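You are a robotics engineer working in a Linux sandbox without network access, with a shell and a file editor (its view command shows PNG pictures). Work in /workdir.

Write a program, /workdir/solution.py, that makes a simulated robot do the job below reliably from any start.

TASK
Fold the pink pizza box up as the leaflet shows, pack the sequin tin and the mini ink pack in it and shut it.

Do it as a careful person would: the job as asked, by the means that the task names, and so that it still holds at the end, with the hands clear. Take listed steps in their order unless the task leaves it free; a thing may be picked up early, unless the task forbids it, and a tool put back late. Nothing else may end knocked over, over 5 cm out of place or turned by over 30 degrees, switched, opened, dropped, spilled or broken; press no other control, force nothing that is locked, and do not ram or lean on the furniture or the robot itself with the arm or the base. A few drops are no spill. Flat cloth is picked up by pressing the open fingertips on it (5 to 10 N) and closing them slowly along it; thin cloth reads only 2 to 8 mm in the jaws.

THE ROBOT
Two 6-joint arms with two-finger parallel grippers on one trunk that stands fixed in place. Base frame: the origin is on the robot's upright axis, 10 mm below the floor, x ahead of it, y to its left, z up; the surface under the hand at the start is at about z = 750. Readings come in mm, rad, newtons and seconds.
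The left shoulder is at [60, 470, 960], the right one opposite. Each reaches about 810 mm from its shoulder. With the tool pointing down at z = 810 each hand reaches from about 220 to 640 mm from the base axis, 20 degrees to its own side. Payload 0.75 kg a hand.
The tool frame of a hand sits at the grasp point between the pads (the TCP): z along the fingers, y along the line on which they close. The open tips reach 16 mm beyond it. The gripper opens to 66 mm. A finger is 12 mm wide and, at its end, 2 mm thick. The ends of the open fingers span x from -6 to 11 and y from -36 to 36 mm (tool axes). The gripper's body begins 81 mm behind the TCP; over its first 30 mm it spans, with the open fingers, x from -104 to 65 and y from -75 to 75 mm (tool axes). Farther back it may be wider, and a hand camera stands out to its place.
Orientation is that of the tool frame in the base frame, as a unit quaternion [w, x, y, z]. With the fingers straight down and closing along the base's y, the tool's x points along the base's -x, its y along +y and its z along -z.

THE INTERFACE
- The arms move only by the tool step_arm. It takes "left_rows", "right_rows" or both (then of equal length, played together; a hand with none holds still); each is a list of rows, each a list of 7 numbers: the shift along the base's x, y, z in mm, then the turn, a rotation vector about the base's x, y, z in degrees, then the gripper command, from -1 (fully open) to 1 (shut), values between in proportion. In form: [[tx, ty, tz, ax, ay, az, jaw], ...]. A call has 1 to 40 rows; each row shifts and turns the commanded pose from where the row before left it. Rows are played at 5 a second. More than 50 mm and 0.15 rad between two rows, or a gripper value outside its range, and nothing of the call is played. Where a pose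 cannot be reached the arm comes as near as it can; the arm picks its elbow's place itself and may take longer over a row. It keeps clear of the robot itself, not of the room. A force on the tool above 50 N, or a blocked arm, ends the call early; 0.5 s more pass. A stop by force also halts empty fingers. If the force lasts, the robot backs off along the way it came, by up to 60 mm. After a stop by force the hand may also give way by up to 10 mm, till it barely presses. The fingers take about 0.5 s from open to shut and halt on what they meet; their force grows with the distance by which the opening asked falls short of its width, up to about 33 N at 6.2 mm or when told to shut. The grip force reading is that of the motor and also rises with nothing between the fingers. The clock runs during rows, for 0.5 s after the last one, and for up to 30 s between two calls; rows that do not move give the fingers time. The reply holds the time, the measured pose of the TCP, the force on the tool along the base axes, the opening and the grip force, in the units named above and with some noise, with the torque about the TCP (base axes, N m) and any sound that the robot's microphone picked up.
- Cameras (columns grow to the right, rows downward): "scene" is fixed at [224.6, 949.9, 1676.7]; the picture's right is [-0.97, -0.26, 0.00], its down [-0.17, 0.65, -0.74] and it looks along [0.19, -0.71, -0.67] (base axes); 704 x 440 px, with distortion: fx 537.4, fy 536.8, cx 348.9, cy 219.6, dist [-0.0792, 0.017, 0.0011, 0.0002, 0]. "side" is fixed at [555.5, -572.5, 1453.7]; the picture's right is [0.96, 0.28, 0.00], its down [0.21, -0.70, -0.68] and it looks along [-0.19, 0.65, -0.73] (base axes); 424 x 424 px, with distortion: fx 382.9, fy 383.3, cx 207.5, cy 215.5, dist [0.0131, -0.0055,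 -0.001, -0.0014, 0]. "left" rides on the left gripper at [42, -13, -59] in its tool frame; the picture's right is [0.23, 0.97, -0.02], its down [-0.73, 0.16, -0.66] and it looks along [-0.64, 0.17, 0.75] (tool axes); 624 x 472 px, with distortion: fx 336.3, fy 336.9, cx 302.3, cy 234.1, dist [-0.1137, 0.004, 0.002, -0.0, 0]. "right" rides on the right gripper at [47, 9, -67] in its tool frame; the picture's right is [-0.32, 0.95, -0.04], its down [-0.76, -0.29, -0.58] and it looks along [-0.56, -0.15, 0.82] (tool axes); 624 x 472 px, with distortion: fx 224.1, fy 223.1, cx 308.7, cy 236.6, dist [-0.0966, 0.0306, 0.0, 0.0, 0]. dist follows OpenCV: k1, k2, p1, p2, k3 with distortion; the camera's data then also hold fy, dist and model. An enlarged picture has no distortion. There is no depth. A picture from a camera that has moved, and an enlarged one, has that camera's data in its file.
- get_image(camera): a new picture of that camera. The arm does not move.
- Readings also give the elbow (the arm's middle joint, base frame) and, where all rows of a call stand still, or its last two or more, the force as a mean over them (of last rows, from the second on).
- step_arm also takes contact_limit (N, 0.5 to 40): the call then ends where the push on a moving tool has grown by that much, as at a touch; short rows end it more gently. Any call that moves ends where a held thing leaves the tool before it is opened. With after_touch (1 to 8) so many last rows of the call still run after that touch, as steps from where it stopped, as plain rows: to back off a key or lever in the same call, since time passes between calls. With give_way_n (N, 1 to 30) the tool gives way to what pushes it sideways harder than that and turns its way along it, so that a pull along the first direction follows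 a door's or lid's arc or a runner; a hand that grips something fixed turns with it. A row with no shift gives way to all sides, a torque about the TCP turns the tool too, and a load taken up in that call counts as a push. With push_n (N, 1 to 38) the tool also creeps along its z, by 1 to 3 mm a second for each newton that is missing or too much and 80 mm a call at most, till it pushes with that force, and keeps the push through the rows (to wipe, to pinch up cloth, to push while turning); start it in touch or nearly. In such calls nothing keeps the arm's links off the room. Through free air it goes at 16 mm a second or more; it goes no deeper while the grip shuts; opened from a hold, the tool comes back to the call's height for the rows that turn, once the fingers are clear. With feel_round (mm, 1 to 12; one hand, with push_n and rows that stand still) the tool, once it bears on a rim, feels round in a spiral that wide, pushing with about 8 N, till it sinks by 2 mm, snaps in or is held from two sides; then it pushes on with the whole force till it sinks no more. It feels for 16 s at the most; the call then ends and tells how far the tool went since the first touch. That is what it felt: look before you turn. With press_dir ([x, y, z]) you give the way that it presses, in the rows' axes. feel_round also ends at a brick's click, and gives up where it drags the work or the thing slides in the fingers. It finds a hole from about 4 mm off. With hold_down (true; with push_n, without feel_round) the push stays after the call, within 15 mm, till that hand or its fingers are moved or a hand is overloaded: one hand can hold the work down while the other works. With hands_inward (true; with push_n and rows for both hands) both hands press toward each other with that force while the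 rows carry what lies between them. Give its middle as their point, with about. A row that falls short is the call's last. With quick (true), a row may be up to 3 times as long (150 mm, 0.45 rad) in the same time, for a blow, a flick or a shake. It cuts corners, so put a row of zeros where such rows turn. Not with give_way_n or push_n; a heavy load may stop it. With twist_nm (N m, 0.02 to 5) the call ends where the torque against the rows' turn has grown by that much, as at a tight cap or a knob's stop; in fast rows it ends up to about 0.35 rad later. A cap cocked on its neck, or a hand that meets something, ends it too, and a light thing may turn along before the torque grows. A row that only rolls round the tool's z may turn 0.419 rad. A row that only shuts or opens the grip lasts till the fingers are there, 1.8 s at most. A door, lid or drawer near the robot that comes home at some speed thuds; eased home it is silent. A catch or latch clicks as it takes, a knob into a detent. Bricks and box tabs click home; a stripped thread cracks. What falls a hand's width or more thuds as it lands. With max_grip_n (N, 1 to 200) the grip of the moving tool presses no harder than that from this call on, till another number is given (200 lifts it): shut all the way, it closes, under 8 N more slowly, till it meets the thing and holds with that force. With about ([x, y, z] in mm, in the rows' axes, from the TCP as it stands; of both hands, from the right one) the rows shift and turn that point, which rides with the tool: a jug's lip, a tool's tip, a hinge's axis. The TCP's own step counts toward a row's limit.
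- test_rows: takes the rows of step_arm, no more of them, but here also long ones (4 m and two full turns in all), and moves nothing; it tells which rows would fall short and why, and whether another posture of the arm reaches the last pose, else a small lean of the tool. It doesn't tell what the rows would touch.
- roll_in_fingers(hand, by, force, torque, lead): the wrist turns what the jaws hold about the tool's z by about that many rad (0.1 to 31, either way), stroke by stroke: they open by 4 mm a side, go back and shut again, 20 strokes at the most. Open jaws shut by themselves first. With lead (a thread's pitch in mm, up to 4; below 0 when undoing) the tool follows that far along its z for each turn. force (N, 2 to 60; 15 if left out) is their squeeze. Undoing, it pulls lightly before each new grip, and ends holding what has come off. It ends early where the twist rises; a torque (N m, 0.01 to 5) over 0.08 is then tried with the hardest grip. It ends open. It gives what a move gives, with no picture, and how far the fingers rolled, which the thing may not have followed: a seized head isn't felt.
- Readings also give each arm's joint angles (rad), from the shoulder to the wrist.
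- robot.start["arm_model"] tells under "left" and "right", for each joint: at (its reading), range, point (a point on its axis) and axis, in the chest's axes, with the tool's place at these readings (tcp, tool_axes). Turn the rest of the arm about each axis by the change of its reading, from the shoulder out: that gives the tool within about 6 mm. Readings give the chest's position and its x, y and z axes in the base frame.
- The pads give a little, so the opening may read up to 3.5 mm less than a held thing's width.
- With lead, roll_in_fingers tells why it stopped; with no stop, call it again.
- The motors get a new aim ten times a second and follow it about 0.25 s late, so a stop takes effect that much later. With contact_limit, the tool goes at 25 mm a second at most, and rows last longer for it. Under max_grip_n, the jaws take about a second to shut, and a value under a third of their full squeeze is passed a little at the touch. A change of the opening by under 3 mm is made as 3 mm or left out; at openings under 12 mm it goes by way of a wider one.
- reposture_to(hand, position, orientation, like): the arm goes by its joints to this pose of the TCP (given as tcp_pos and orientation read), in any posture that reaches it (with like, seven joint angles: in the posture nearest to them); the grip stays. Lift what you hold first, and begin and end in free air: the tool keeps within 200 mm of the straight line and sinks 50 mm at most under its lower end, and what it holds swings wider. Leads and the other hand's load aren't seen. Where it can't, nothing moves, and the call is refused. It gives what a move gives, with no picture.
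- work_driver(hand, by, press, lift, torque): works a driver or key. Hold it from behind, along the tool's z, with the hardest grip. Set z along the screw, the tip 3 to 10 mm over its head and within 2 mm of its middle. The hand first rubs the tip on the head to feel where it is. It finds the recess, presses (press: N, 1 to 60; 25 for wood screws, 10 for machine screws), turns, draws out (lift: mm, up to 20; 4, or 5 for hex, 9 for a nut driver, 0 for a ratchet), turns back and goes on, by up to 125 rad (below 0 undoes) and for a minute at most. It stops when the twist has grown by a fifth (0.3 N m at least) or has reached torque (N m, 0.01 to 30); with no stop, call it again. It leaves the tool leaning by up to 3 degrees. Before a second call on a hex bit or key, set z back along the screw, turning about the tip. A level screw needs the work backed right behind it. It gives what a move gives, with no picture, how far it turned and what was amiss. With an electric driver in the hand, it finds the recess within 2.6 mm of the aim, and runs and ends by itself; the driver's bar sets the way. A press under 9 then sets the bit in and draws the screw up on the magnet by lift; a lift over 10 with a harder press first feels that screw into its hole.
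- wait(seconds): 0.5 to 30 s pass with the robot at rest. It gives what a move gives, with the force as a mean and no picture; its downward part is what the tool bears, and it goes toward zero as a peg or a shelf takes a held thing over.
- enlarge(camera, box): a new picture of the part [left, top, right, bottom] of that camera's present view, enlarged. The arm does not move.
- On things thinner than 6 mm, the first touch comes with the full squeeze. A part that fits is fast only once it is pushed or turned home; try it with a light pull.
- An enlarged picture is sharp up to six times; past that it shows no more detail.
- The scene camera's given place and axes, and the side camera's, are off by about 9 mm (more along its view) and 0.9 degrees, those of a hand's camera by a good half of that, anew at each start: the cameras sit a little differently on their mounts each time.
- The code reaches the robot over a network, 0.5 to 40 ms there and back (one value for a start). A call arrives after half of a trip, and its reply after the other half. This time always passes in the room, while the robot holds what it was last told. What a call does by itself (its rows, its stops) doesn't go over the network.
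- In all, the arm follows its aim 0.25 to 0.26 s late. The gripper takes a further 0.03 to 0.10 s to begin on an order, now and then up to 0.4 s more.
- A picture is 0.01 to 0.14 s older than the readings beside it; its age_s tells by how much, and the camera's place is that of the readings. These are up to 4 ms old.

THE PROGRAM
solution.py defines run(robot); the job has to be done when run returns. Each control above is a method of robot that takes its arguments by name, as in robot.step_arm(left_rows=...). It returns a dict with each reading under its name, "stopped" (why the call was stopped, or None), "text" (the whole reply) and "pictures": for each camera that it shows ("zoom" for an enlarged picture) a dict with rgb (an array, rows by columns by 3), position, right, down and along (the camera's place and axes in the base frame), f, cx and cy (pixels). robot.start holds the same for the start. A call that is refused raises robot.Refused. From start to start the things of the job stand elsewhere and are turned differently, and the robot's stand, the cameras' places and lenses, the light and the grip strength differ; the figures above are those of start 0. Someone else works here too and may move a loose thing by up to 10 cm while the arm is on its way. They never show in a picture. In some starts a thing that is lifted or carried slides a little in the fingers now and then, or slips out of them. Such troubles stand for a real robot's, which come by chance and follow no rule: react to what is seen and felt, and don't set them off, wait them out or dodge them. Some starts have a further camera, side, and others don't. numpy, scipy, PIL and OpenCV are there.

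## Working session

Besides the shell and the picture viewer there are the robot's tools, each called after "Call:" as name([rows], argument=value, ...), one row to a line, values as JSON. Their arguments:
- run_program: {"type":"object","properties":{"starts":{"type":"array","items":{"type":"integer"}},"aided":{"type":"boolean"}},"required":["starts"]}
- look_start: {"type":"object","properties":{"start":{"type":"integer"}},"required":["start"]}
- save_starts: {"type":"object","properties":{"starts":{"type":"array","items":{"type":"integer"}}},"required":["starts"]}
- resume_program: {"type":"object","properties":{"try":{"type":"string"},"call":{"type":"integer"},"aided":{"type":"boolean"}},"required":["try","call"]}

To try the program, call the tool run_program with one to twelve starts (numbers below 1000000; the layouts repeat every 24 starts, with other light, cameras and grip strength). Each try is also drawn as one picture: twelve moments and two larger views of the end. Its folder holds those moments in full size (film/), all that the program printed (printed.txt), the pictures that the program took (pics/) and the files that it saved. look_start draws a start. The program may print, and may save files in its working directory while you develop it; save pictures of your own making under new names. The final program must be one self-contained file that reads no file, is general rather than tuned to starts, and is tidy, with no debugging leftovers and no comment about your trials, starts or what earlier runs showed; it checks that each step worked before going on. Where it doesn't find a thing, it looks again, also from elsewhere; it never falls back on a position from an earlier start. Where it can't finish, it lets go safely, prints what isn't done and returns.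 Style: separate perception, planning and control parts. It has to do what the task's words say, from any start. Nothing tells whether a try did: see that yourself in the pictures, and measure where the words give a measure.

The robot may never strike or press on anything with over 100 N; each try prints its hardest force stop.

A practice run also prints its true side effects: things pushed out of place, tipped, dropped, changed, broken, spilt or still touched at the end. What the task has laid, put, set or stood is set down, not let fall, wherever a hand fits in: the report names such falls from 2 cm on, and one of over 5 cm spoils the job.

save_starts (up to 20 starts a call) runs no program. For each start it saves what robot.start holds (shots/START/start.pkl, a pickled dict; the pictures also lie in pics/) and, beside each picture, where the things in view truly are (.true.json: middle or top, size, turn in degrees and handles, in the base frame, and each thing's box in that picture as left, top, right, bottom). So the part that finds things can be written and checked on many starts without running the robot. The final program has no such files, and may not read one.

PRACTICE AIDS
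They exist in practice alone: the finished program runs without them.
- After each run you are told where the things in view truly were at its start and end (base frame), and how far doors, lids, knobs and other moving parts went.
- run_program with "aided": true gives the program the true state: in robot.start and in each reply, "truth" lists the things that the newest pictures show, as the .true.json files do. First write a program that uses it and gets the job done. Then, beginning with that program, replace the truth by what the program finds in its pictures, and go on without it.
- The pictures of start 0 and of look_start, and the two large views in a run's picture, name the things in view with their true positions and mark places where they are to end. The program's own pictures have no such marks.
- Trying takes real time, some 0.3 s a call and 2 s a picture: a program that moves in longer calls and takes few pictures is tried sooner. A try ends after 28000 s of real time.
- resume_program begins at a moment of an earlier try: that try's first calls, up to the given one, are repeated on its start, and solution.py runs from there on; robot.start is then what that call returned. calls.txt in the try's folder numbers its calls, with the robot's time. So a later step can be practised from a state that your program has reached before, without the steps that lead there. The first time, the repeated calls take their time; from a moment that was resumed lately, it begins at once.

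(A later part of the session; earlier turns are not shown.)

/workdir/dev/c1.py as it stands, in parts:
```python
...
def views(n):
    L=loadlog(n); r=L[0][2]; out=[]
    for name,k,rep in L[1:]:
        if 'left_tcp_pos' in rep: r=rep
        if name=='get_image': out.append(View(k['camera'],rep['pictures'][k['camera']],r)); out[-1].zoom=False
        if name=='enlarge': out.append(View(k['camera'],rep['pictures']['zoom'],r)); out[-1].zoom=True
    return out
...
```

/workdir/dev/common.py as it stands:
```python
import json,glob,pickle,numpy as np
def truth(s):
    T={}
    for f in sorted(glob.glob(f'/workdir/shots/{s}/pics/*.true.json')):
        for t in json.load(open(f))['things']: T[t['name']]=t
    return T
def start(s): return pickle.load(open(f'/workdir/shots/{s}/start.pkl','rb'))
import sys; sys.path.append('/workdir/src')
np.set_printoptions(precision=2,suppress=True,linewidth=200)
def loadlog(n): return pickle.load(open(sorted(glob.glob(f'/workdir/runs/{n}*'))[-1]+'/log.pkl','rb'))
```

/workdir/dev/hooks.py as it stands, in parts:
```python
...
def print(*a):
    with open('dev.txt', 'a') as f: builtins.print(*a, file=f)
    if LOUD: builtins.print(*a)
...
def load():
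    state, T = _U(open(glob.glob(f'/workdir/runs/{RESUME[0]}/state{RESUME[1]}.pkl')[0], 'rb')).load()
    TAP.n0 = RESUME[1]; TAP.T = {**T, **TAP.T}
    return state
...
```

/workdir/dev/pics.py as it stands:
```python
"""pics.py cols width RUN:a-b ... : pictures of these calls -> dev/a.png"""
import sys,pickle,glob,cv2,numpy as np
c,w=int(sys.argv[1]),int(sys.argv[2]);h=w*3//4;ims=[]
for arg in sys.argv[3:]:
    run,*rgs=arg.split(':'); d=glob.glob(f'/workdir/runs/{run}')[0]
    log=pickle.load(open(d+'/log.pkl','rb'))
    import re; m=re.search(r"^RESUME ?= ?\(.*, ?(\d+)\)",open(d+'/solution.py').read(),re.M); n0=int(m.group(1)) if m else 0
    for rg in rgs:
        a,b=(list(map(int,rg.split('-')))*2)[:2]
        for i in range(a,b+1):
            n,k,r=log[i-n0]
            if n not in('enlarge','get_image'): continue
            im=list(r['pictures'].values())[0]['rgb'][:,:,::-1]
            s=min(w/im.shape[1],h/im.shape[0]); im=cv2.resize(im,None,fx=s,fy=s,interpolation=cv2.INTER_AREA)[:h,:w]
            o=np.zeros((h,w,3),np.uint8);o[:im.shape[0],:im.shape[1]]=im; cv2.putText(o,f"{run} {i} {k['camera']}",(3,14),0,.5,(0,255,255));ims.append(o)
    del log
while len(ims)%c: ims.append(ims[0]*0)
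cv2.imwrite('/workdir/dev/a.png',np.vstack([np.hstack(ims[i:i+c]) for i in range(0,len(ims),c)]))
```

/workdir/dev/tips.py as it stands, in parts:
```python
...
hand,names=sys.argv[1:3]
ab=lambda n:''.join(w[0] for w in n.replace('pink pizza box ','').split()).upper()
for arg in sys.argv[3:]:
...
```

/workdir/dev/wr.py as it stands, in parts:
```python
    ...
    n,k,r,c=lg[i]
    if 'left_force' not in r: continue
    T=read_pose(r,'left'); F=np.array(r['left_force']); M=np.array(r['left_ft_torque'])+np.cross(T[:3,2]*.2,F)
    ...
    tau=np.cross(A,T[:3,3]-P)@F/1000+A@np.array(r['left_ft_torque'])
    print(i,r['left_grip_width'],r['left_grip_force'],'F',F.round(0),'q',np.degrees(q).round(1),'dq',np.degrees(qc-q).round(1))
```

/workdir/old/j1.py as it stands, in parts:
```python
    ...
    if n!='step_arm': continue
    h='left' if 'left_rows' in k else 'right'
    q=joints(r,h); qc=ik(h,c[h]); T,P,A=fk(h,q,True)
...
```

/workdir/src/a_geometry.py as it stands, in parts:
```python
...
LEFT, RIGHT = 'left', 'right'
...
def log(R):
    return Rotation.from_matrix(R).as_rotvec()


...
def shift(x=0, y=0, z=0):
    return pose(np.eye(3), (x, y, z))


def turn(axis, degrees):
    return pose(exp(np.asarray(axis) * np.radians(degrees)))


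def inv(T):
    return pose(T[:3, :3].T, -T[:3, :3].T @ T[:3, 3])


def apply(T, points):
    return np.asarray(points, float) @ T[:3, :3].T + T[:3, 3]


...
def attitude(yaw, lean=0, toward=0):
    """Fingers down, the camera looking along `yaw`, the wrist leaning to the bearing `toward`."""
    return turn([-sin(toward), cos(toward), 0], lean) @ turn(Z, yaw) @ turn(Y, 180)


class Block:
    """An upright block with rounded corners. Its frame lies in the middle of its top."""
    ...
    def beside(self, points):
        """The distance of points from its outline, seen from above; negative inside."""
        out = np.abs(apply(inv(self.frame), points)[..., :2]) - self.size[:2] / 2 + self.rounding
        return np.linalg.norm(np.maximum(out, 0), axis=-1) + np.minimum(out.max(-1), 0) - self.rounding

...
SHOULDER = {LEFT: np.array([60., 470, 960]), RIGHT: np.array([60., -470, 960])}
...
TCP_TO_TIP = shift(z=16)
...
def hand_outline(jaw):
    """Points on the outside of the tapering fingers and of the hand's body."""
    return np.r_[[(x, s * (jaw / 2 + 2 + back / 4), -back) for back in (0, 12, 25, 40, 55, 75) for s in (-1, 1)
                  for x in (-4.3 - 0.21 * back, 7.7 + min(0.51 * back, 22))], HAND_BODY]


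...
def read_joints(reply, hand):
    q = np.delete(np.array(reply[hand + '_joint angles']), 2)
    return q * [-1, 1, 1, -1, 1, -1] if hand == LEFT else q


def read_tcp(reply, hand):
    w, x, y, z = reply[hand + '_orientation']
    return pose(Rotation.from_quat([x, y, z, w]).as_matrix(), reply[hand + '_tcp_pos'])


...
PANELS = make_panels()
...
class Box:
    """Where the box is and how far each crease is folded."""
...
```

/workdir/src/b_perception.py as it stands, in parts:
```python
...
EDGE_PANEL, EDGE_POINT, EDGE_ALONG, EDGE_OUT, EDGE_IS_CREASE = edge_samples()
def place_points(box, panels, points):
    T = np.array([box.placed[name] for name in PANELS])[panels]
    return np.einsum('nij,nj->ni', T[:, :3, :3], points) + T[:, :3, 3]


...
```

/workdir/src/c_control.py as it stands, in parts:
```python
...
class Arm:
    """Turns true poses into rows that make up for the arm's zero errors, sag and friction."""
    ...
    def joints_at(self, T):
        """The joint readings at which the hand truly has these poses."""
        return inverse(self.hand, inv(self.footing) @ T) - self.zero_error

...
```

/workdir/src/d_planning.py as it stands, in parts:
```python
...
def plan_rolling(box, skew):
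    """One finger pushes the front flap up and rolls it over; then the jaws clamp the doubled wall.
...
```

```bash
cd /workdir/dev
sed -i "s#runs/{n}\*'))\[-1\]#runs/{n}')or glob.glob(f'/workdir/runs/{n}*'))[-1]#" common.py; python3 - <<'E'
from common import *
from d_planning import *
ab=lambda n:''.join(w[0] for w in n.replace('pink pizza box ','').split()).upper()
L=loadlog('056_start1')
for i in list(range(431,435))+[459,460,487,488,489]:
    n,k,r=L[i]
    if 'left_force' not in r: print(i,n); continue
    rows=np.array(k.get('left_rows',[[0]*7]))
    T=read_tcp(r,'left')@TCP_TO_TIP; P=apply(T,hand_outline(r['left_grip_width'])); m=np.maximum(P[:,0]-183,P[:,2]-848)
    print(i,n,len(rows),np.degrees(read_joints(r,'left')).round(0),r['left_tcp_pos'],r['left_grip_width'],'x',T[:3,0],'z',T[:3,2],P[m.argmin()],m.min().round(), r['right_tcp_pos'])
last=None
for i,(n,k,r) in enumerate(L):
    for t in r.get('truth',[]):
        if 'board' in t['name'] or 'mat' in t['name']:
            if last is None or np.abs(np.subtract(t['centre'],last)).max()>2: last=t['centre']; print(i,t['name'],t['centre'],t['yaw'],t['size'])
for run,rg in (('056_start4',range(572,578)),('055_start0',range(-13,0)),('056_start3',range(857,863))):
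    L=loadlog(run); print(run)
    for i in rg:
        n,k,r=L[i]
        if 'left_force' not in r: continue
        T={ab(t['name']):t for t in r.get('truth',[])}
        print(i,n,[(h[0],len(v)) for h,v in k.items() if 'rows' in h],r['time'],r.get('heard'),np.round(r['left_force']),{x:T[x]['now'] for x in('BW','L','LF','LLW','RLW','WT') if x in T},T['PPB']['centre'])
    if run=='055_start0':
        for t in L[-1][2]['truth']:
            if ab(t['name']) in('PPB','L','LF','IW'): print(t)
E
```

```text
431 enlarge
432 step_arm 5 [ -22.  -13.  155.    4.   31. -111.] [245.1, 402.8, 829.6] 26.0 x [-0.08 -1.    0.  ] z [ 0.12 -0.01 -0.99] [209.85 375.76 865.04] 27.0 [350.9, 119.3, 776.4]
433 step_arm 40 [ -21.   -9.  156.    3.   26. -109.] [245.1, 402.4, 814.4] 26.0 x [-0.08 -1.    0.01] z [ 0.11 -0.02 -0.99] [202.71 376.48 869.48] 21.0 [350.9, 119.3, 776.4]
434 step_arm 1 [ -21.   -9.  156.    3.   27. -109.] [246.4, 402.8, 815.6] 0.0 x [-0.08 -1.    0.01] z [ 0.11 -0.02 -0.99] [206.94 338.22 868.67] 24.0 [350.9, 119.3, 776.4]
459 step_arm 5 [ -21.  -12.  155.    2.   31. -108.] [247.1, 401.5, 828.7] 26.0 x [-0.1  -1.    0.01] z [ 0.11 -0.02 -0.99] [211.46 375.49 864.52] 28.0 [353.7, 120.1, 775.8]
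460 step_arm 40 [ -21.   -3.  156.    5.   21. -110.] [249.6, 402.5, 796.4] 26.0 x [-0.1 -1.  -0. ] z [ 0.11 -0.01 -0.99] [164.96 395.63 868.51] 21.0 [353.7, 120.1, 775.8]
487 step_arm 40 [-33.   4. 146.   7.  25.   2.] [276.8, 341.4, 797.6] 0.8 x [-0.75  0.66 -0.09] z [ 0.12 -0.01 -0.99] [201.26 365.84 844.94] 18.0 [357.5, 122.5, 777.5]
488 step_arm 5 [-36.   4. 147.   8.  24.  18.] [266.4, 333.4, 796.1] 0.8 x [-0.47  0.88 -0.06] z [ 0.11 -0.01 -0.99] [203.42 380.32 844.84] 20.0 [357.5, 122.5, 777.4]
489 wait 1 [-36.   4. 147.   8.  24.  18.] [266.2, 333.1, 796.2] 0.8 x [-0.47  0.88 -0.06] z [ 0.11 -0.01 -0.99] [203.3  380.25 844.82] 20.0 [357.5, 122.5, 777.4]
0 small project board [395.0, -15.0, 752.0] 92.0 [157.0, 209.0, 8.0]
77 small project board [386.0, 8.0, 752.0] 98.0 [157.0, 209.0, 8.0]
89 small project board [385.0, 11.0, 752.0] 99.0 [157.0, 209.0, 8.0]
145 small project board [380.0, 21.0, 752.0] 101.0 [157.0, 209.0, 8.0]
172 small project board [381.0, 16.0, 752.0] 101.0 [157.0, 209.0, 8.0]
203 small project board [418.0, 53.0, 752.0] 90.0 [157.0, 209.0, 8.0]
332 small project board [365.0, 14.0, 751.0] 103.0 [157.0, 209.0, 8.0]
367 small project board [367.0, 9.0, 751.0] 101.0 [157.0, 209.0, 8.0]
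408 small project board [365.0, 4.0, 751.0] 101.0 [157.0, 209.0, 8.0]
497 small project board [362.0, 0.0, 751.0] 102.0 [157.0, 209.0, 8.0]
056_start4
572 step_arm [('l', 8), ('r', 8)] 1284.1 None [-6.  8.  6.] {'BW': 90.5, 'L': 74.5, 'LF': 114.9, 'LLW': 89.2, 'RLW': 89.9, 'WT': 90.5} [379.0, 100.0, 750.0]
573 step_arm [('r', 2)] 1285.0 None [-6.  5.  4.] {'BW': 86.7, 'L': 79.1, 'LF': 94.9, 'LLW': 89.1, 'RLW': 89.9, 'WT': 90.5} [377.0, 94.0, 750.0]
574 step_arm [('l', 5)] 1286.5 None [-5.  3.  5.] {'BW': 87.6, 'L': 90.5, 'LF': 89.1, 'LLW': 89.1, 'RLW': 89.9, 'WT': 90.5} [377.0, 96.0, 750.0]
575 step_arm [('l', 2)] 1287.4 None [ 8. -4. -6.] {'BW': 62.7, 'L': 50.7, 'LF': 67.7, 'LLW': 89.1, 'RLW': 89.9, 'WT': 90.5} [378.0, 69.0, 750.0]
576 step_arm [('r', 4)] 1288.8 None [ 7. -5. -6.] {'BW': 56.9, 'L': 49.5, 'LF': 67.5, 'LLW': 89.1, 'RLW': 89.9, 'WT': 90.5} [378.0, 59.0, 750.0]
577 step_arm [('r', 11)] 1291.5 None [ 7. -5. -5.] {'BW': 56.8, 'L': 49.5, 'LF': 67.5, 'LLW': 89.1, 'RLW': 89.9, 'WT': 90.5} [378.0, 59.0, 750.0]
055_start0
-13 step_arm [('r', 29)] 1531.9 None [-2.  3. -3.] {'BW': 88.8, 'L': 55.9, 'LF': 115.6, 'LLW': 91.3, 'RLW': 89.0, 'WT': 93.3} [390.0, 98.0, 750.0]
-12 step_arm [('l', 8), ('r', 8)] 1534.1 None [-9.  5.  6.] {'BW': 86.6, 'L': 78.5, 'LF': 114.4, 'LLW': 90.7, 'RLW': 88.7, 'WT': 93.3} [390.0, 98.0, 750.0]
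-11 step_arm [('r', 2)] 1535.0 None [-8.  4.  4.] {'BW': 86.7, 'L': 78.8, 'LF': 94.9, 'LLW': 90.7, 'RLW': 88.7, 'WT': 93.3} [390.0, 98.0, 750.0]
-10 step_arm [('l', 5)] 1536.5 None [-8.  4.  5.] {'BW': 87.6, 'L': 90.8, 'LF': 88.8, 'LLW': 90.1, 'RLW': 88.3, 'WT': 93.3} [390.0, 98.0, 750.0]
-9 step_arm [('l', 3)] 1537.6 None [10. -6. -6.] {'BW': 87.7, 'L': 91.8, 'LF': 88.0, 'LLW': 90.1, 'RLW': 88.2, 'WT': 93.3} [390.0, 99.0, 750.0]
-8 step_arm [('r', 4)] 1538.9 None [10. -6. -5.] {'BW': 87.7, 'L': 91.8, 'LF': 88.0, 'LLW': 90.1, 'RLW': 88.2, 'WT': 93.3} [390.0, 99.0, 750.0]
-7 step_arm [('r', 11)] 1541.6 None [ 9. -6. -6.] {'BW': 87.7, 'L': 91.8, 'LF': 88.0, 'LLW': 90.1, 'RLW': 88.2, 'WT': 93.3} [390.0, 99.0, 750.0]
-6 step_arm [('l', 4)] 1543.0 None [-2. -0. -8.] {'BW': 87.7, 'L': 91.8, 'LF': 88.0, 'LLW': 90.1, 'RLW': 88.2, 'WT': 93.3} [390.0, 99.0, 750.0]
-5 step_arm [('l', 17)] 1546.9 None [-0.  0. -6.] {'BW': 87.7, 'L': 91.8, 'LF': 88.0, 'WT': 93.3} [390.0, 99.0, 750.0]
-4 step_arm [('l', 2)] 1547.8 None [ 0.  0. -6.] {'BW': 87.7, 'L': 91.8, 'LF': 88.0, 'WT': 93.3} [390.0, 99.0, 750.0]
{'name': 'pink pizza box', 'centre': [390.0, 99.0, 750.0], 'size': [162.0, 129.0, 2.0], 'yaw': -6.0, 'tilt': 0, 'foot_top_z': [749.0, 751.0]}
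{'name': 'pink pizza box lid', 'centre': [390.0, 105.0, 803.0], 'moves': 'turns', 'axis': [0.99, -0.11, 0.0], 'pivot': [397.0, 166.0, 802.0], 'now': 91.8, 'shut_open': [90.0, 0.0]}
{'name': 'pink pizza box lid flap', 'centre': [383.0, 43.0, 782.0], 'handles': [[383.0, 43.0, 767.0]], 'moves': 'turns', 'axis': [0.99, -0.11, 0.0], 'pivot': [384.0, 44.0, 804.0], 'now': 88.0, 'shut_open': [90.0, 0.0]}
{'name': 'pink pizza box inner wall', 'centre': [383.0, 40.0, 777.0], 'handles': [[383.0, 40.0, 759.0]], 'moves': 'turns', 'axis': [-0.99, 0.11, 0.0], 'pivot': [383.0, 39.0, 802.0], 'now': 85.9, 'shut_open': [90.0, 0.0]}
056_start3
857 step_arm [('l', 8), ('r', 8)] 1931.0 None [ 3.  3. -4.] {'BW': 87.0, 'L': 81.3, 'LF': 118.4, 'LLW': 91.8, 'RLW': 95.5, 'WT': 96.8} [328.0, 248.0, 744.0]
858 step_arm [('r', 2)] 1932.0 None [-2.  0. -5.] {'BW': 86.8, 'L': 80.3, 'LF': 94.6, 'LLW': 91.8, 'RLW': 95.4, 'WT': 95.7} [326.0, 243.0, 744.0]
859 step_arm [('l', 5)] 1933.5 None [-12.   8.  20.] {'BW': 88.7, 'L': 84.8, 'LF': 93.8, 'LLW': 91.4, 'RLW': 95.4, 'WT': 95.7} [327.0, 243.0, 744.0]
860 step_arm [('l', 3)] 1934.6 None [-0. -1. -8.] {'BW': 87.4, 'L': 87.0, 'LF': 91.7, 'LLW': 89.0, 'RLW': 95.4, 'WT': 95.7} [327.0, 246.0, 744.0]
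861 step_arm [('r', 4)] 1936.0 None [-1. -1. -8.] {'BW': 87.4, 'L': 87.0, 'LF': 91.7, 'LLW': 89.0, 'RLW': 95.4, 'WT': 95.7} [327.0, 246.0, 744.0]
862 step_arm [('r', 17)] 1939.9 None [-0. -3. -8.] {'BW': 87.4, 'L': 87.0, 'LF': 91.7, 'LLW': 89.0, 'RLW': 95.4, 'WT': 95.7} [327.0, 246.0, 744.0]
```

```bash
cd /workdir/dev
python3 - <<'E'
from common import *
for d in sorted(glob.glob('../runs/05[56]_*')):
    L=pickle.load(open(d+'/log.pkl','rb')); last={}; print(d)
    for i,(n,k,r) in enumerate(L):
        out=[]
        for t in r.get('truth',[]):
            nm=t['name']
            if nm.startswith('pink'): continue
            c=np.array(t['centre'])
            if nm in last and np.abs(c-last[nm]).max()>6 and (i<480 or 'board' in nm): out.append('%s %s yaw%s'%(nm.split()[-1],(c-last[nm]).round().astype(int).tolist(),t.get('yaw')))
            if nm not in last or np.abs(c-last[nm]).max()>6: last[nm]=c
        if out: print('  ',i,[(h[0],len(v)) for h,v in k.items() if 'rows' in h],'; '.join(out),np.round(r.get('left_tcp_pos',0)),np.round(r.get('right_tcp_pos',0)))
E
```

```text
../runs/055_start0
   607 [('r', 2)] board [7, -2, 0] yaw44.0 [ 326.  486. 1036.] [ 472. -291.  797.]
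../runs/055_start12
../runs/055_start5
   431 [('r', 3)] tin [43, 26, 0] yaw47.0 [ 333.  482. 1038.] [ 294. -282.  813.]
   462 [('r', 2)] tin [5, 2, 24] yaw47.0 [ 331.  480. 1038.] [ 343. -254.  796.]
   463 [('r', 22)] tin [21, 208, 1] yaw48.0 [ 331.  480. 1038.] [364. -45. 797.]
   466 [('r', 13)] tin [-1, 133, 33] yaw48.0 [ 331.  480. 1038.] [365.  89. 829.]
   467 [('r', 10)] tin [-2, 0, -64] yaw48.0 [ 331.  480. 1038.] [361.  88. 765.]
../runs/055_start7
   290 [('r', 15)] leaflet [16, -2, 0] yaw-100.0 [ 373.  355. 1049.] [439.  26. 826.]
../runs/056_start1
   75 [('l', 25)] tin [-9, 30, 0] yaw154.0; pack [-9, 19, 0] yaw103.0 [313. 317. 795.] [ 332. -265. 1008.]
   77 [('l', 10)] board [-9, 23, 0] yaw98.0 [ 393.  466. 1034.] [ 332. -265. 1008.]
   143 [('l', 18)] tin [-6, 16, 0] yaw157.0; pack [-5, 11, 0] yaw106.0 [302. 320. 795.] [ 331. -265. 1008.]
   145 [('l', 10)] board [-6, 13, 0] yaw101.0 [ 391.  472. 1041.] [ 331. -265. 1008.]
   196 [('l', 24)] tin [37, 20, 0] yaw146.0; pack [37, 39, 0] yaw95.0 [469. 377. 830.] [ 331. -265. 1008.]
   203 [('l', 14)] board [38, 32, 0] yaw90.0 [303. 232. 841.] [ 331. -265. 1008.]
   318 [('l', 31)] tin [-52, -24, -1] yaw159.0; pack [-51, -48, -1] yaw108.0 [446. 291. 829.] [ 331. -264. 1008.]
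   332 [('l', 30)] board [-53, -39, -1] yaw103.0 [ 390.  516. 1060.] [ 331. -264. 1008.]
   365 [('l', 24)] tin [2, -8, 0] yaw157.0 [429. 294. 831.] [ 329. -265. 1007.]
   385 [] board [2, -7, 0] yaw101.0 [280. 213. 796.] [405.  92. 777.]
   408 [('r', 5)] pack [-1, -8, 0] yaw106.0 [ 395.  458. 1063.] [406.  91. 855.]
   497 [('r', 5)] board [-5, -7, 0] yaw102.0 [ 390.  514. 1063.] [357. 121. 851.]
../runs/056_start13
   75 [('l', 18)] tin [-37, -14, -1] yaw107.0; pack [-24, -2, 0] yaw-49.0 [310. 243. 789.] [ 331. -272. 1003.]
   77 [('l', 10)] board [-26, -6, 0] yaw-125.0 [ 389.  393. 1025.] [ 331. -272. 1003.]
   125 [('l', 33)] tin [-7, -4, 0] yaw110.0 [368. 181. 793.] [ 332. -273. 1002.]
   166 [('l', 32)] tin [57, 24, -1] yaw90.0; pack [32, 4, -1] yaw-66.0 [412. 281. 790.] [ 332. -272. 1001.]
   168 [('l', 10)] board [35, 9, -1] yaw-142.0 [ 400.  448. 1051.] [ 332. -272. 1001.]
../runs/056_start2
../runs/056_start3
   193 [('l', 12)] leaflet [7, 0, 0] yaw-82.0 [ 391.  412. 1052.] [ 333. -271. 1001.]
   659 [('r', 2)] board [3, 9, 0] yaw45.0 [ 338.  474. 1042.] [ 385. -108.  766.]
../runs/056_start4
../runs/056_start6
../runs/056_start7
../runs/056_start8
```

```bash
cd /workdir/dev && python3 - <<'E'
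from common import *
from d_planning import *
for s in range(24):
    T=truth(s); b=T['pink pizza box']; bo=T['small project board']
    box=Box({'x':b['centre'][0],'y':b['centre'][1],'z':b['centre'][2],'yaw':b['yaw']})
    B=Block(shift(*bo['centre'])@turn(Z,bo['yaw']),bo['size'])
    P=place_points(box,EDGE_PANEL,EDGE_POINT)
    print(s,b['centre'],b['yaw'],bo['centre'],bo['yaw'],bo['foot_top_z'],b['foot_top_z'],'gap %.0f'%B.beside(P).min())
E
python3 pics.py 4 480 056_start1:60-81 056_start13:60-81
```

```text
0 [417.0, 109.0, 750.0] -2.0 [444.0, -245.0, 753.0] 44.0 [749.0, 757.0] [749.0, 751.0] gap 54
1 [386.0, 236.0, 748.0] 30.0 [395.0, -15.0, 752.0] 92.0 [747.0, 757.0] [747.0, 749.0] gap -13Traceback (most recent call last):
  File "<stdin>", line 4, in <module>
KeyError: 'small project board'
```

View /workdir/dev/a.png

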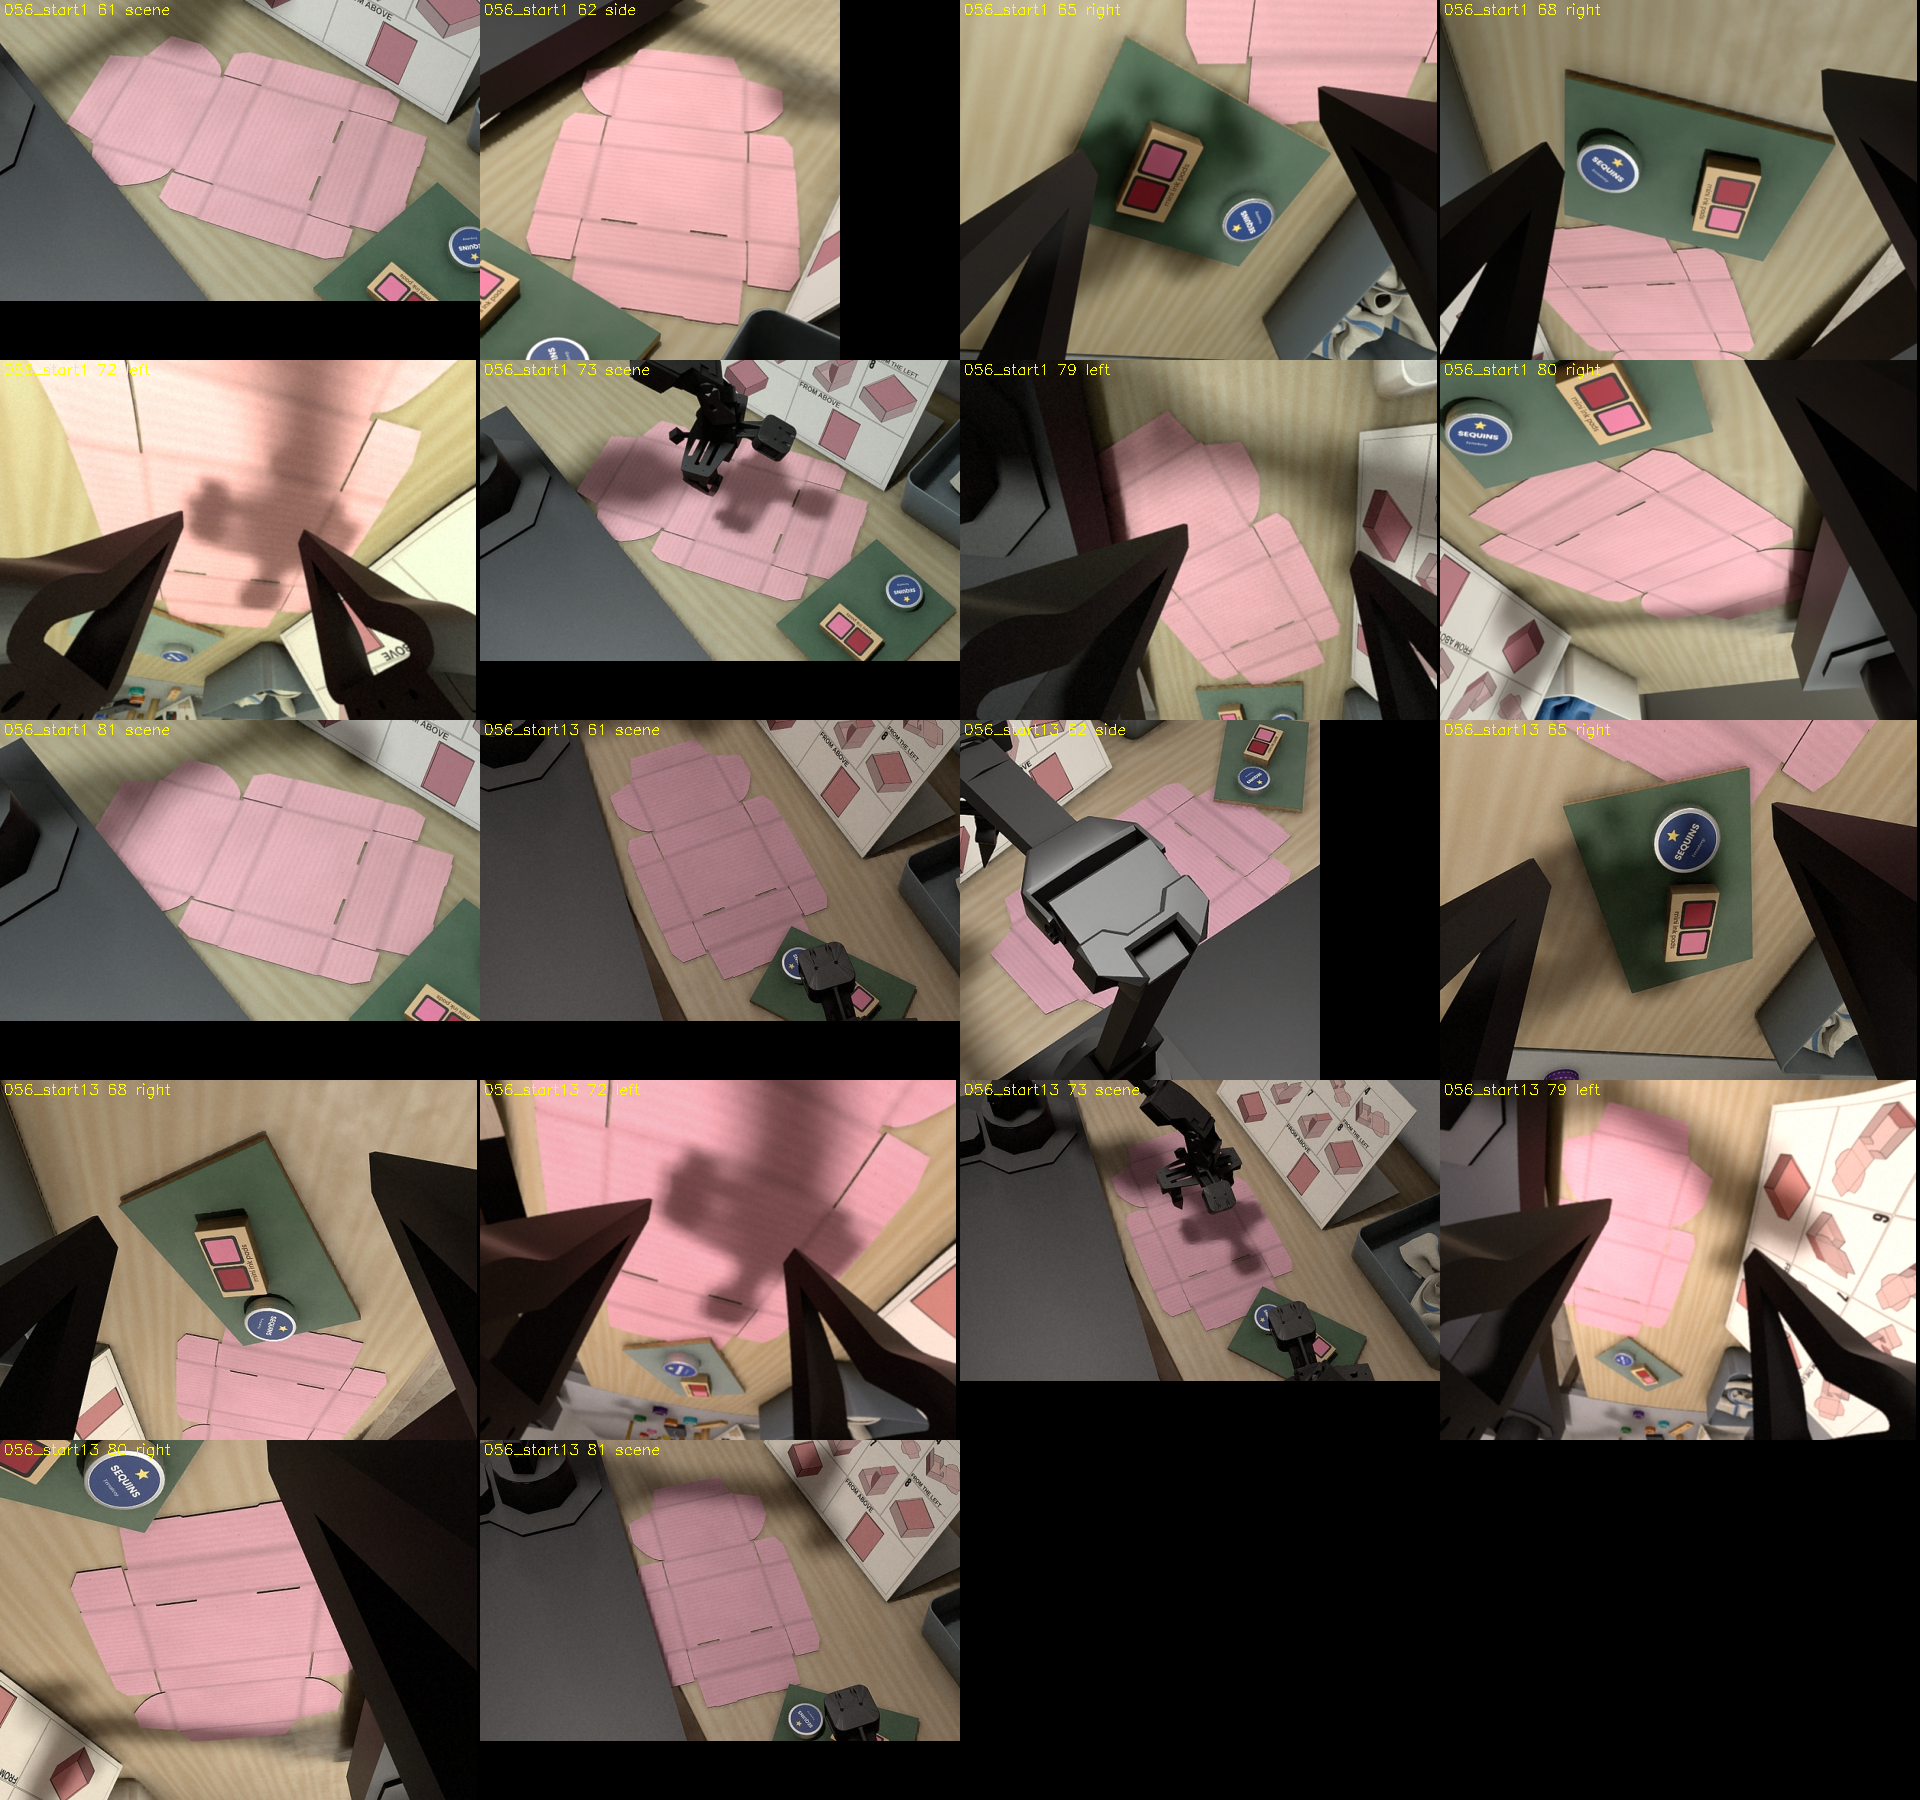

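```bash
cd /workdir/dev; ls ../shots | sort -n | tr '\n' ' '; python3 - <<'E'
from common import *
from d_planning import *
import os
for s in sorted(map(int,os.listdir('../shots')),key=lambda s:(s%24,s)):
    T=truth(s); b=T['pink pizza box']; bo=T.get('small project board')
    if not bo: print(s,'no board',b['centre'],b['yaw']); continue
    box=Box({'x':b['centre'][0],'y':b['centre'][1],'z':b['centre'][2],'yaw':b['yaw']})
    B=Block(shift(*bo['centre'])@turn(Z,bo['yaw']),bo['size'])
    P=place_points(box,EDGE_PANEL,EDGE_POINT); d=B.beside(P)
    print(s,b['centre'][:2],b['yaw'],bo['centre'][:2],bo['yaw'],bo['size'][:2],'gap %.0f'%d.min(), list(PANELS)[EDGE_PANEL[d.argmin()]])
E
```

```text
0 1 2 3 4 5 6 7 8 9 10 11 12 13 14 15 16 17 18 19 20 21 22 23 0 [417.0, 109.0] -2.0 [444.0, -245.0] 44.0 [156.0, 201.0] gap 54 inner wall
1 [386.0, 236.0] 30.0 [395.0, -15.0] 92.0 [157.0, 209.0] gap -13 inner wall
2 no board [452.0, 291.0, 744.0] 126.0
3 [261.0, 257.0] -8.0 [415.0, -117.0] 46.0 [158.0, 208.0] gap 106 inner wall
4 [402.0, 58.0] 16.0 [354.0, -245.0] -153.0 [140.0, 191.0] gap 4 inner wall
5 [450.0, 36.0] 37.0 [343.0, -245.0] -45.0 [155.0, 203.0] gap 29 left front ear
6 [368.0, 153.0] 51.0 [336.0, -203.0] -109.0 [152.0, 205.0] gap 113 left front ear
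7 [365.0, 43.0] -3.0 [292.0, -316.0] 12.0 [148.0, 213.0] gap 69 inner wall
8 [481.0, 96.0] -20.0 [449.0, -207.0] -111.0 [141.0, 206.0] gap 50 inner wall
9 [478.0, 149.0] 30.0 [352.0, -185.0] -179.0 [152.0, 203.0] gap 66 left front ear
10 [309.0, 173.0] -6.0 [307.0, -169.0] -2.0 [151.0, 194.0] gap 68 inner wall
11 [389.0, 116.0] -20.0 [349.0, -252.0] -116.0 [160.0, 190.0] gap 99 inner wall
12 [423.0, 35.0] 17.0 [362.0, -254.0] 74.0 [158.0, 207.0] gap 32 inner wall
13 [347.0, 165.0] 5.0 [431.0, -85.0] -137.0 [139.0, 205.0] gap -28 inner wall
14 [399.0, 142.0] 1.0 [340.0, -218.0] 66.0 [143.0, 214.0] gap 95 inner wall
15 [326.0, 93.0] -26.0 [361.0, -273.0] -105.0 [161.0, 190.0] gap 82 inner wall
16 no board [388.0, 100.0, 747.0] -42.0
17 [309.0, 43.0] -7.0 [382.0, -301.0] 96.0 [162.0, 212.0] gap 85 inner wall
18 [453.0, -5.0] 5.0 [415.0, -263.0] 30.0 [154.0, 188.0] gap -28 inner wall
19 [453.0, 149.0] -16.0 [431.0, -258.0] -147.0 [147.0, 202.0] gap 102 inner wall
20 [422.0, 92.0] 3.0 [345.0, -246.0] 30.0 [162.0, 197.0] gap 36 inner wall
21 [395.0, 155.0] 7.0 [471.0, -174.0] -177.0 [147.0, 198.0] gap 59 inner wall
22 [442.0, 195.0] 25.0 [416.0, -126.0] 175.0 [150.0, 193.0] gap 40 inner wall
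23 [368.0, 176.0] -6.0 [485.0, -190.0] 122.0 [158.0, 194.0] gap 113 inner wall
```

Call:
save_starts(starts=[25,49,73,97,37,61,85,27,51,26,50,74])

```text
shots/25: start.pkl, pics/000_scene.true.json, pics/000_right.true.json, pics/000_left.true.json, pics/000_side.true.json
shots/49: start.pkl, pics/000_scene.true.json, pics/000_right.true.json, pics/000_left.true.json, pics/000_side.true.json
shots/73: start.pkl, pics/000_scene.true.json, pics/000_right.true.json, pics/000_left.true.json, pics/000_side.true.json
shots/97: start.pkl, pics/000_scene.true.json, pics/000_right.true.json, pics/000_left.true.json, pics/000_side.true.json
shots/37: start.pkl, pics/000_scene.true.json, pics/000_right.true.json, pics/000_left.true.json, pics/000_side.true.json
shots/61: start.pkl, pics/000_scene.true.json, pics/000_right.true.json, pics/000_left.true.json, pics/000_side.true.json
shots/85: start.pkl, pics/000_scene.true.json, pics/000_right.true.json, pics/000_left.true.json, pics/000_side.true.json
shots/27: start.pkl, pics/000_scene.true.json, pics/000_right.true.json, pics/000_left.true.json, pics/000_side.true.json
shots/51: start.pkl, pics/000_scene.true.json, pics/000_right.true.json, pics/000_left.true.json, pics/000_side.true.json
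shots/26: start.pkl, pics/000_scene.true.json, pics/000_right.true.json, pics/000_left.true.json, pics/000_side.true.json
shots/50: start.pkl, pics/000_scene.true.json, pics/000_right.true.json, pics/000_left.true.json, pics/000_side.true.json
shots/74: start.pkl, pics/000_scene.true.json, pics/000_right.true.json, pics/000_left.true.json, pics/000_side.true.json
```

```bash
cd /workdir/dev && python3 - <<'E'
from common import *
from d_planning import *
for s in (1,25,49,73,97,13,37,61,85,3,27,51,2,26,50,74):
    T=truth(s); b=T['pink pizza box']; bo=T.get('small project board')
    print(s,b['centre'],b['yaw'],b['size'],end=' ')
    if not bo: print('no board'); continue
    box=Box({'x':b['centre'][0],'y':b['centre'][1],'z':b['centre'][2],'yaw':b['yaw']})
    B=Block(shift(*bo['centre'])@turn(Z,bo['yaw']),bo['size'])
    P=place_points(box,EDGE_PANEL,EDGE_POINT); d=B.beside(P)
    print(bo['centre'][:2],bo['yaw'],bo['size'][:2],'gap %.0f'%d.min(),T['sequin tin']['centre'] if 'sequin tin' in T else '')
E
grep -n "" ../runs/055_start7/dev.txt | sed -n '/fold_ears/,$p' | head -0; awk '$1>=270 && $1<=300' ../runs/055_start7/dev.txt | cut -c1-150;  awk '$1>=165 && $1<=200' ../runs/056_start3/dev.txt | cut -c1-150; sed -n 316,332p ../src/b_perception.py; cat fake.py
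```

```text
1 [386.0, 236.0, 748.0] 30.0 [162.0, 129.0, 2.0] [395.0, -15.0] 92.0 [157.0, 209.0] gap -13 [458.0, -25.0, 764.0]
25 [386.0, 236.0, 748.0] 30.0 [162.0, 129.0, 2.0] [395.0, -15.0] 92.0 [157.0, 209.0] gap -13 [458.0, -25.0, 764.0]
49 [386.0, 236.0, 748.0] 30.0 [162.0, 129.0, 2.0] no board
73 [386.0, 236.0, 748.0] 30.0 [162.0, 129.0, 2.0] [395.0, -15.0] 92.0 [157.0, 209.0] gap -13 [458.0, -25.0, 764.0]
97 [386.0, 236.0, 748.0] 30.0 [162.0, 129.0, 2.0] [395.0, -15.0] 92.0 [157.0, 209.0] gap -13 [458.0, -25.0, 764.0]
13 [347.0, 165.0, 744.0] 5.0 [162.0, 129.0, 2.0] [431.0, -85.0] -137.0 [139.0, 205.0] gap -28 [397.0, -33.0, 761.0]
37 [347.0, 165.0, 744.0] 5.0 [162.0, 129.0, 2.0] [431.0, -85.0] -137.0 [139.0, 205.0] gap -28 [397.0, -33.0, 761.0]
61 [347.0, 165.0, 744.0] 5.0 [162.0, 129.0, 2.0] no board
85 [347.0, 165.0, 744.0] 5.0 [162.0, 129.0, 2.0] [431.0, -85.0] -137.0 [139.0, 205.0] gap -28 [397.0, -33.0, 761.0]
3 [261.0, 257.0, 744.0] -8.0 [162.0, 129.0, 2.0] [415.0, -117.0] 46.0 [158.0, 208.0] gap 106 [439.0, -166.0, 760.0]
27 [261.0, 257.0, 744.0] -8.0 [162.0, 129.0, 2.0] [415.0, -117.0] 46.0 [158.0, 208.0] gap 106 [439.0, -166.0, 760.0]
51 [261.0, 257.0, 744.0] -8.0 [162.0, 129.0, 2.0] [415.0, -117.0] 46.0 [158.0, 208.0] gap 106 [439.0, -166.0, 760.0]
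2 [452.0, 291.0, 744.0] 126.0 [162.0, 129.0, 2.0] no board
26 [452.0, 291.0, 744.0] 126.0 [162.0, 129.0, 2.0] [438.0, -127.0] -51.0 [158.0, 198.0] gap 123 [396.0, -136.0, 760.0]
50 [452.0, 291.0, 744.0] 126.0 [162.0, 129.0, 2.0] [438.0, -127.0] -51.0 [158.0, 198.0] gap 123 [396.0, -136.0, 760.0]
74 [452.0, 291.0, 744.0] 126.0 [162.0, 129.0, 2.0] no board
271 crease left side e 1 -3 0 F4 w0.8/33 B 444 216 3 t1 LS135
278  look q0.80 1s B 439 221 4 LS80 | err  
289  look q0.81 1s B 403 199 4  | err  
299 crease right front ear e 1 0 -1 F13 w0.8/33 B 405 198 3 RS85 RFE148
175  look q0.85 1s B 403 223 3  | err  
186 pinch e 4 -2 -0 F27 w52.8/10 B 408 225 5 
187 half e 4 -2 -0 F32 w52.2/7 B 408 225 5 LS24
189 peak e 2 -1 -0 F24 w51.2/5 B 410 225 5 LS46
197  look q0.79 1s B 417 227 7 LS23 | err  

    def __init__(self, survey):
        self.z = survey.blank['z'] - CARD / 2
        self.grid = grid = table_grid(self.z, self.CELL)
        colour, slope = self.mosaic(survey)
        self.board = self.find_board(colour)
        on_blank = np.isfinite(first_hits(survey.blank, 1e6 * Z, grid.reshape(-1, 3))).any(0).reshape(slope.shape)
        lines = ((slope > 0.22) & (self.board.beside(grid) > 30) & (grid[..., 0] > PLATFORM_FRONT)
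                 & (cv2.dilate(on_blank.astype(np.uint8), np.ones((7, 7))) == 0))
        self.front = self.find_front(grid[lines & (grid[..., 0] < 430)])
        _, parts, stats, _ = cv2.connectedComponentsWithStats((lines & (self.inward(grid) > 280)).astype(np.uint8))
        standing = (parts > 0) & (stats[parts, cv2.CC_STAT_AREA] > 25)
        foot = np.where(standing, grid[..., 0], grid[-1, 0, 0]).min(0)
        paper = ((np.abs(grid[..., 0] - foot - 35) < 23) & (colour[..., 2] > 0)).sum(0) > 2
        self.leaflet, self.tubs = ((np.where(kind, foot, 1e3) + np.abs(grid[0, :, 1] - grid[0, :, 1:2])).min(1)
                                   for kind in (True, binary_opening(~paper, np.ones(15))))

"""kinematic dry run of the dev build from saved survey states: fake.py RUNGLOB"""
import sys,glob,os,runpy
os.chdir('/tmp'); src=open('/workdir/solution.py').read()
for d in sorted(sum([glob.glob('/workdir/runs/'+a+'*') for a in sys.argv[1:]],[])):
    G={'__name__':'sol'}; exec(src,G); globals().update({k:v for k,v in G.items() if k not in('print','__name__')}); out=[]
    fs=sorted(glob.glob(d+'/state*.pkl'),key=lambda f:int(f.split('state')[1][:-4]))
    if not fs: continue
    class F:
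        T={}; n=0; log=[]
        def step_arm(s,**k):
            r=dict(job.rig.reply,stopped=None,heard='click, click')
            for h,a in job.rig.arms.items():
                r[h+'_joint angles']=list(np.insert(a.aim*([-1,1,1,-1,1,-1] if h=='left' else 1),2,0))
            return r
        wait=step_arm
    G['TAP']=F(); (job,_),_=G['_U'](open(fs[0],'rb')).load(); G['print']=lambda *a:out.append(' '.join(map(str,a)).strip().replace('move to ','>')); G['show']=lambda *a:0
    def look(j):
        j.box=j.box.but(j.expected); j.expected={}; c=j.box.all_corners(); j.go_look(LEFT,(c.min(0)+c.max(0))/2,attitude(*BOX_SEARCH[0][:3]),BOX_SEARCH[0][3])
    def find(j,items,near):
        for *t,h,_ in ITEM_SEARCH[:2]: j.go_look(RIGHT,near,attitude(*t),h)
    Job.look=look; Job.find_items=find; Job.look_closely=lambda *a:0; Job.sight=lambda *a:np.eye(4); job.loose=set(); job.slips=0; Rig.squeeze=lambda *a:9; Rig.width=lambda *a:6; Job.holds=lambda *a:True; job.space.packed=[]; Job.recover=lambda j:0
    Eyes.tracker=lambda *a:type('x',(),{'has_moved':lambda *a:False})()
    for st in STAGES[1:]:
        name,*args=st.split(); out.append('|'+name.split('_')[-2:][0][:4])
        try: getattr(job,name)(*[G[a] for a in args])
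        except Trouble as e: out.append('FAILED %s'%e); break
    print(d.split('start')[1],*out)
```

```bash
cd /workdir/dev; cat > hands.py <<'E'
from common import *
from d_planning import *
from scipy.spatial import cKDTree
def boxpts(x0,x1,y0,y1,z0,z1,d=9):
    g=np.stack(np.meshgrid(*[np.linspace(a,b,max(2,int(abs(b-a)/d)+1)) for a,b in((x0,x1),(y0,y1),(z0,z1))],indexing='ij'),-1); m=np.ones(g.shape[:3],bool); m[1:-1,1:-1,1:-1]=0
    return g[m]
def handpts(jaw):
    P=[boxpts(-4.3-.21*b,7.7+min(.51*b,22),-(jaw/2+2+b/4),jaw/2+2+b/4,-b,-b) for b in range(0,97,8)]
    P+=[boxpts(-18,18,-70,70,-97,-127),boxpts(-104,0,-24,24,-97,-140),boxpts(0,68,-28,28,-72,-127),boxpts(-30,30,-40,40,-127,-250)]
    return np.concatenate(P)
E
python3 - <<'E'
from hands import *
box=Box({'x':360,'y':150,'z':743,'yaw':10})
arm=Arm(LEFT)
R=plan_rolling(box,24)[4][-1].T
tree=cKDTree(apply(R,handpts(6))); P=handpts(0)
def info(x,t):
    A=attitude(*t); T=box.frame@shift(x,-62,53)@A; e=A[:3,0]*np.sign(A[1,0])
    Q=apply(T,P); q=arm.joints_at(T)
    return tree.query(Q)[0].min(), np.degrees(np.arctan2(-e[2],e[1])),12*e[1],np.linalg.norm(T[:3,3]-216*T[:3,2]-SHOULDER[LEFT]),(apply(inv(box.frame),Q)@[1,0,-.55]).max(),*np.degrees(q[3:])
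print(np.round(info(58,(-105,45,72))))
res=[]
for x in (58,66):
  for yaw in list(range(-130,-49,10))+list(range(50,131,10)):
    for lean in (10,15,20,25,30,35,40):
        for tw in range(0,91,15):
            r=info(x,(yaw,lean,tw))
            if 0<r[1]<24 and r[2]>9.5: res.append((x,yaw,lean,tw,*r))
res=np.array(res)
np.set_printoptions(precision=0)
for lo,hi in((0,10),(10,16),(16,24)):
    for sg in(-1,1):
        s=res[(res[:,5]>lo)&(res[:,5]<=hi)&(res[:,1]*sg>0)&(res[:,7]<560)]; print(s[np.argsort(-s[:,4])[:4]])
E
```

```text
[ 24.  46.   8. 447.  91. -64.  47. 112.]
[[ 66. -70.  40.  30.  39.   7.  11. 558. 136. -37.  84.  40.]
 [ 58. -70.  40.  30.  33.   7.  11. 552. 128. -38.  83.  40.]
 [ 66. -70.  35.  30.  31.   6.  11. 553. 125. -33.  81.  38.]
 [ 58. -70.  35.  30.  24.   6.  11. 547. 117. -34.  80.  38.]]
[[  66.  120.   40.   30.   43.    0.   10.  558.  134.  -37.   84. -150.]
 [  66.  110.   40.   30.   39.    7.   11.  558.  136.  -37.   84. -140.]
 [  58.  120.   40.   30.   36.    0.   10.  552.  126.  -38.   83. -150.]
 [  58.  110.   40.   30.   33.    7.   11.  552.  128.  -38.   83. -140.]]
[[ 66. -80.  40.  30.  40.  13.  11. 558. 135. -37.  84.  50.]
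 [ 58. -80.  40.  30.  33.  13.  11. 552. 127. -38.  83.  50.]
 [ 66. -80.  35.  30.  32.  12.  11. 553. 124. -33.  81.  48.]
 [ 66. -60.  40.  45.  31.  11.  10. 522. 123. -43.  70.  40.]]
[[  66.  100.   40.   30.   40.   13.   11.  558.  135.  -37.   84. -130.]
 [  58.  100.   40.   30.   33.   13.   11.  552.  127.  -38.   83. -130.]
 [  66.  100.   35.   30.   32.   12.   11.  553.  124.  -33.   81. -132.]
 [  66.  120.   40.   45.   31.   11.   10.  522.  123.  -43.   70. -140.]]
[[ 66. -90.  40.  30.  41.  19.  11. 558. 135. -37.  84.  60.]
 [ 58. -90.  40.  30.  33.  19.  11. 552. 127. -38.  83.  60.]
 [ 66. -90.  35.  30.  32.  17.  11. 553. 124. -33.  81.  58.]
 [ 66. -80.  40.  45.  32.  23.  11. 522. 122. -43.  70.  60.]]
[[  66.   90.   40.   30.   41.   19.   11.  558.  135.  -37.   84. -120.]
 [  58.   90.   40.   30.   33.   19.   11.  552.  127.  -38.   83. -120.]
 [  66.   90.   35.   30.   32.   17.   11.  553.  124.  -33.   81. -122.]
 [  66.  100.   40.   45.   32.   23.   11.  522.  122.  -43.   70. -120.]]
```

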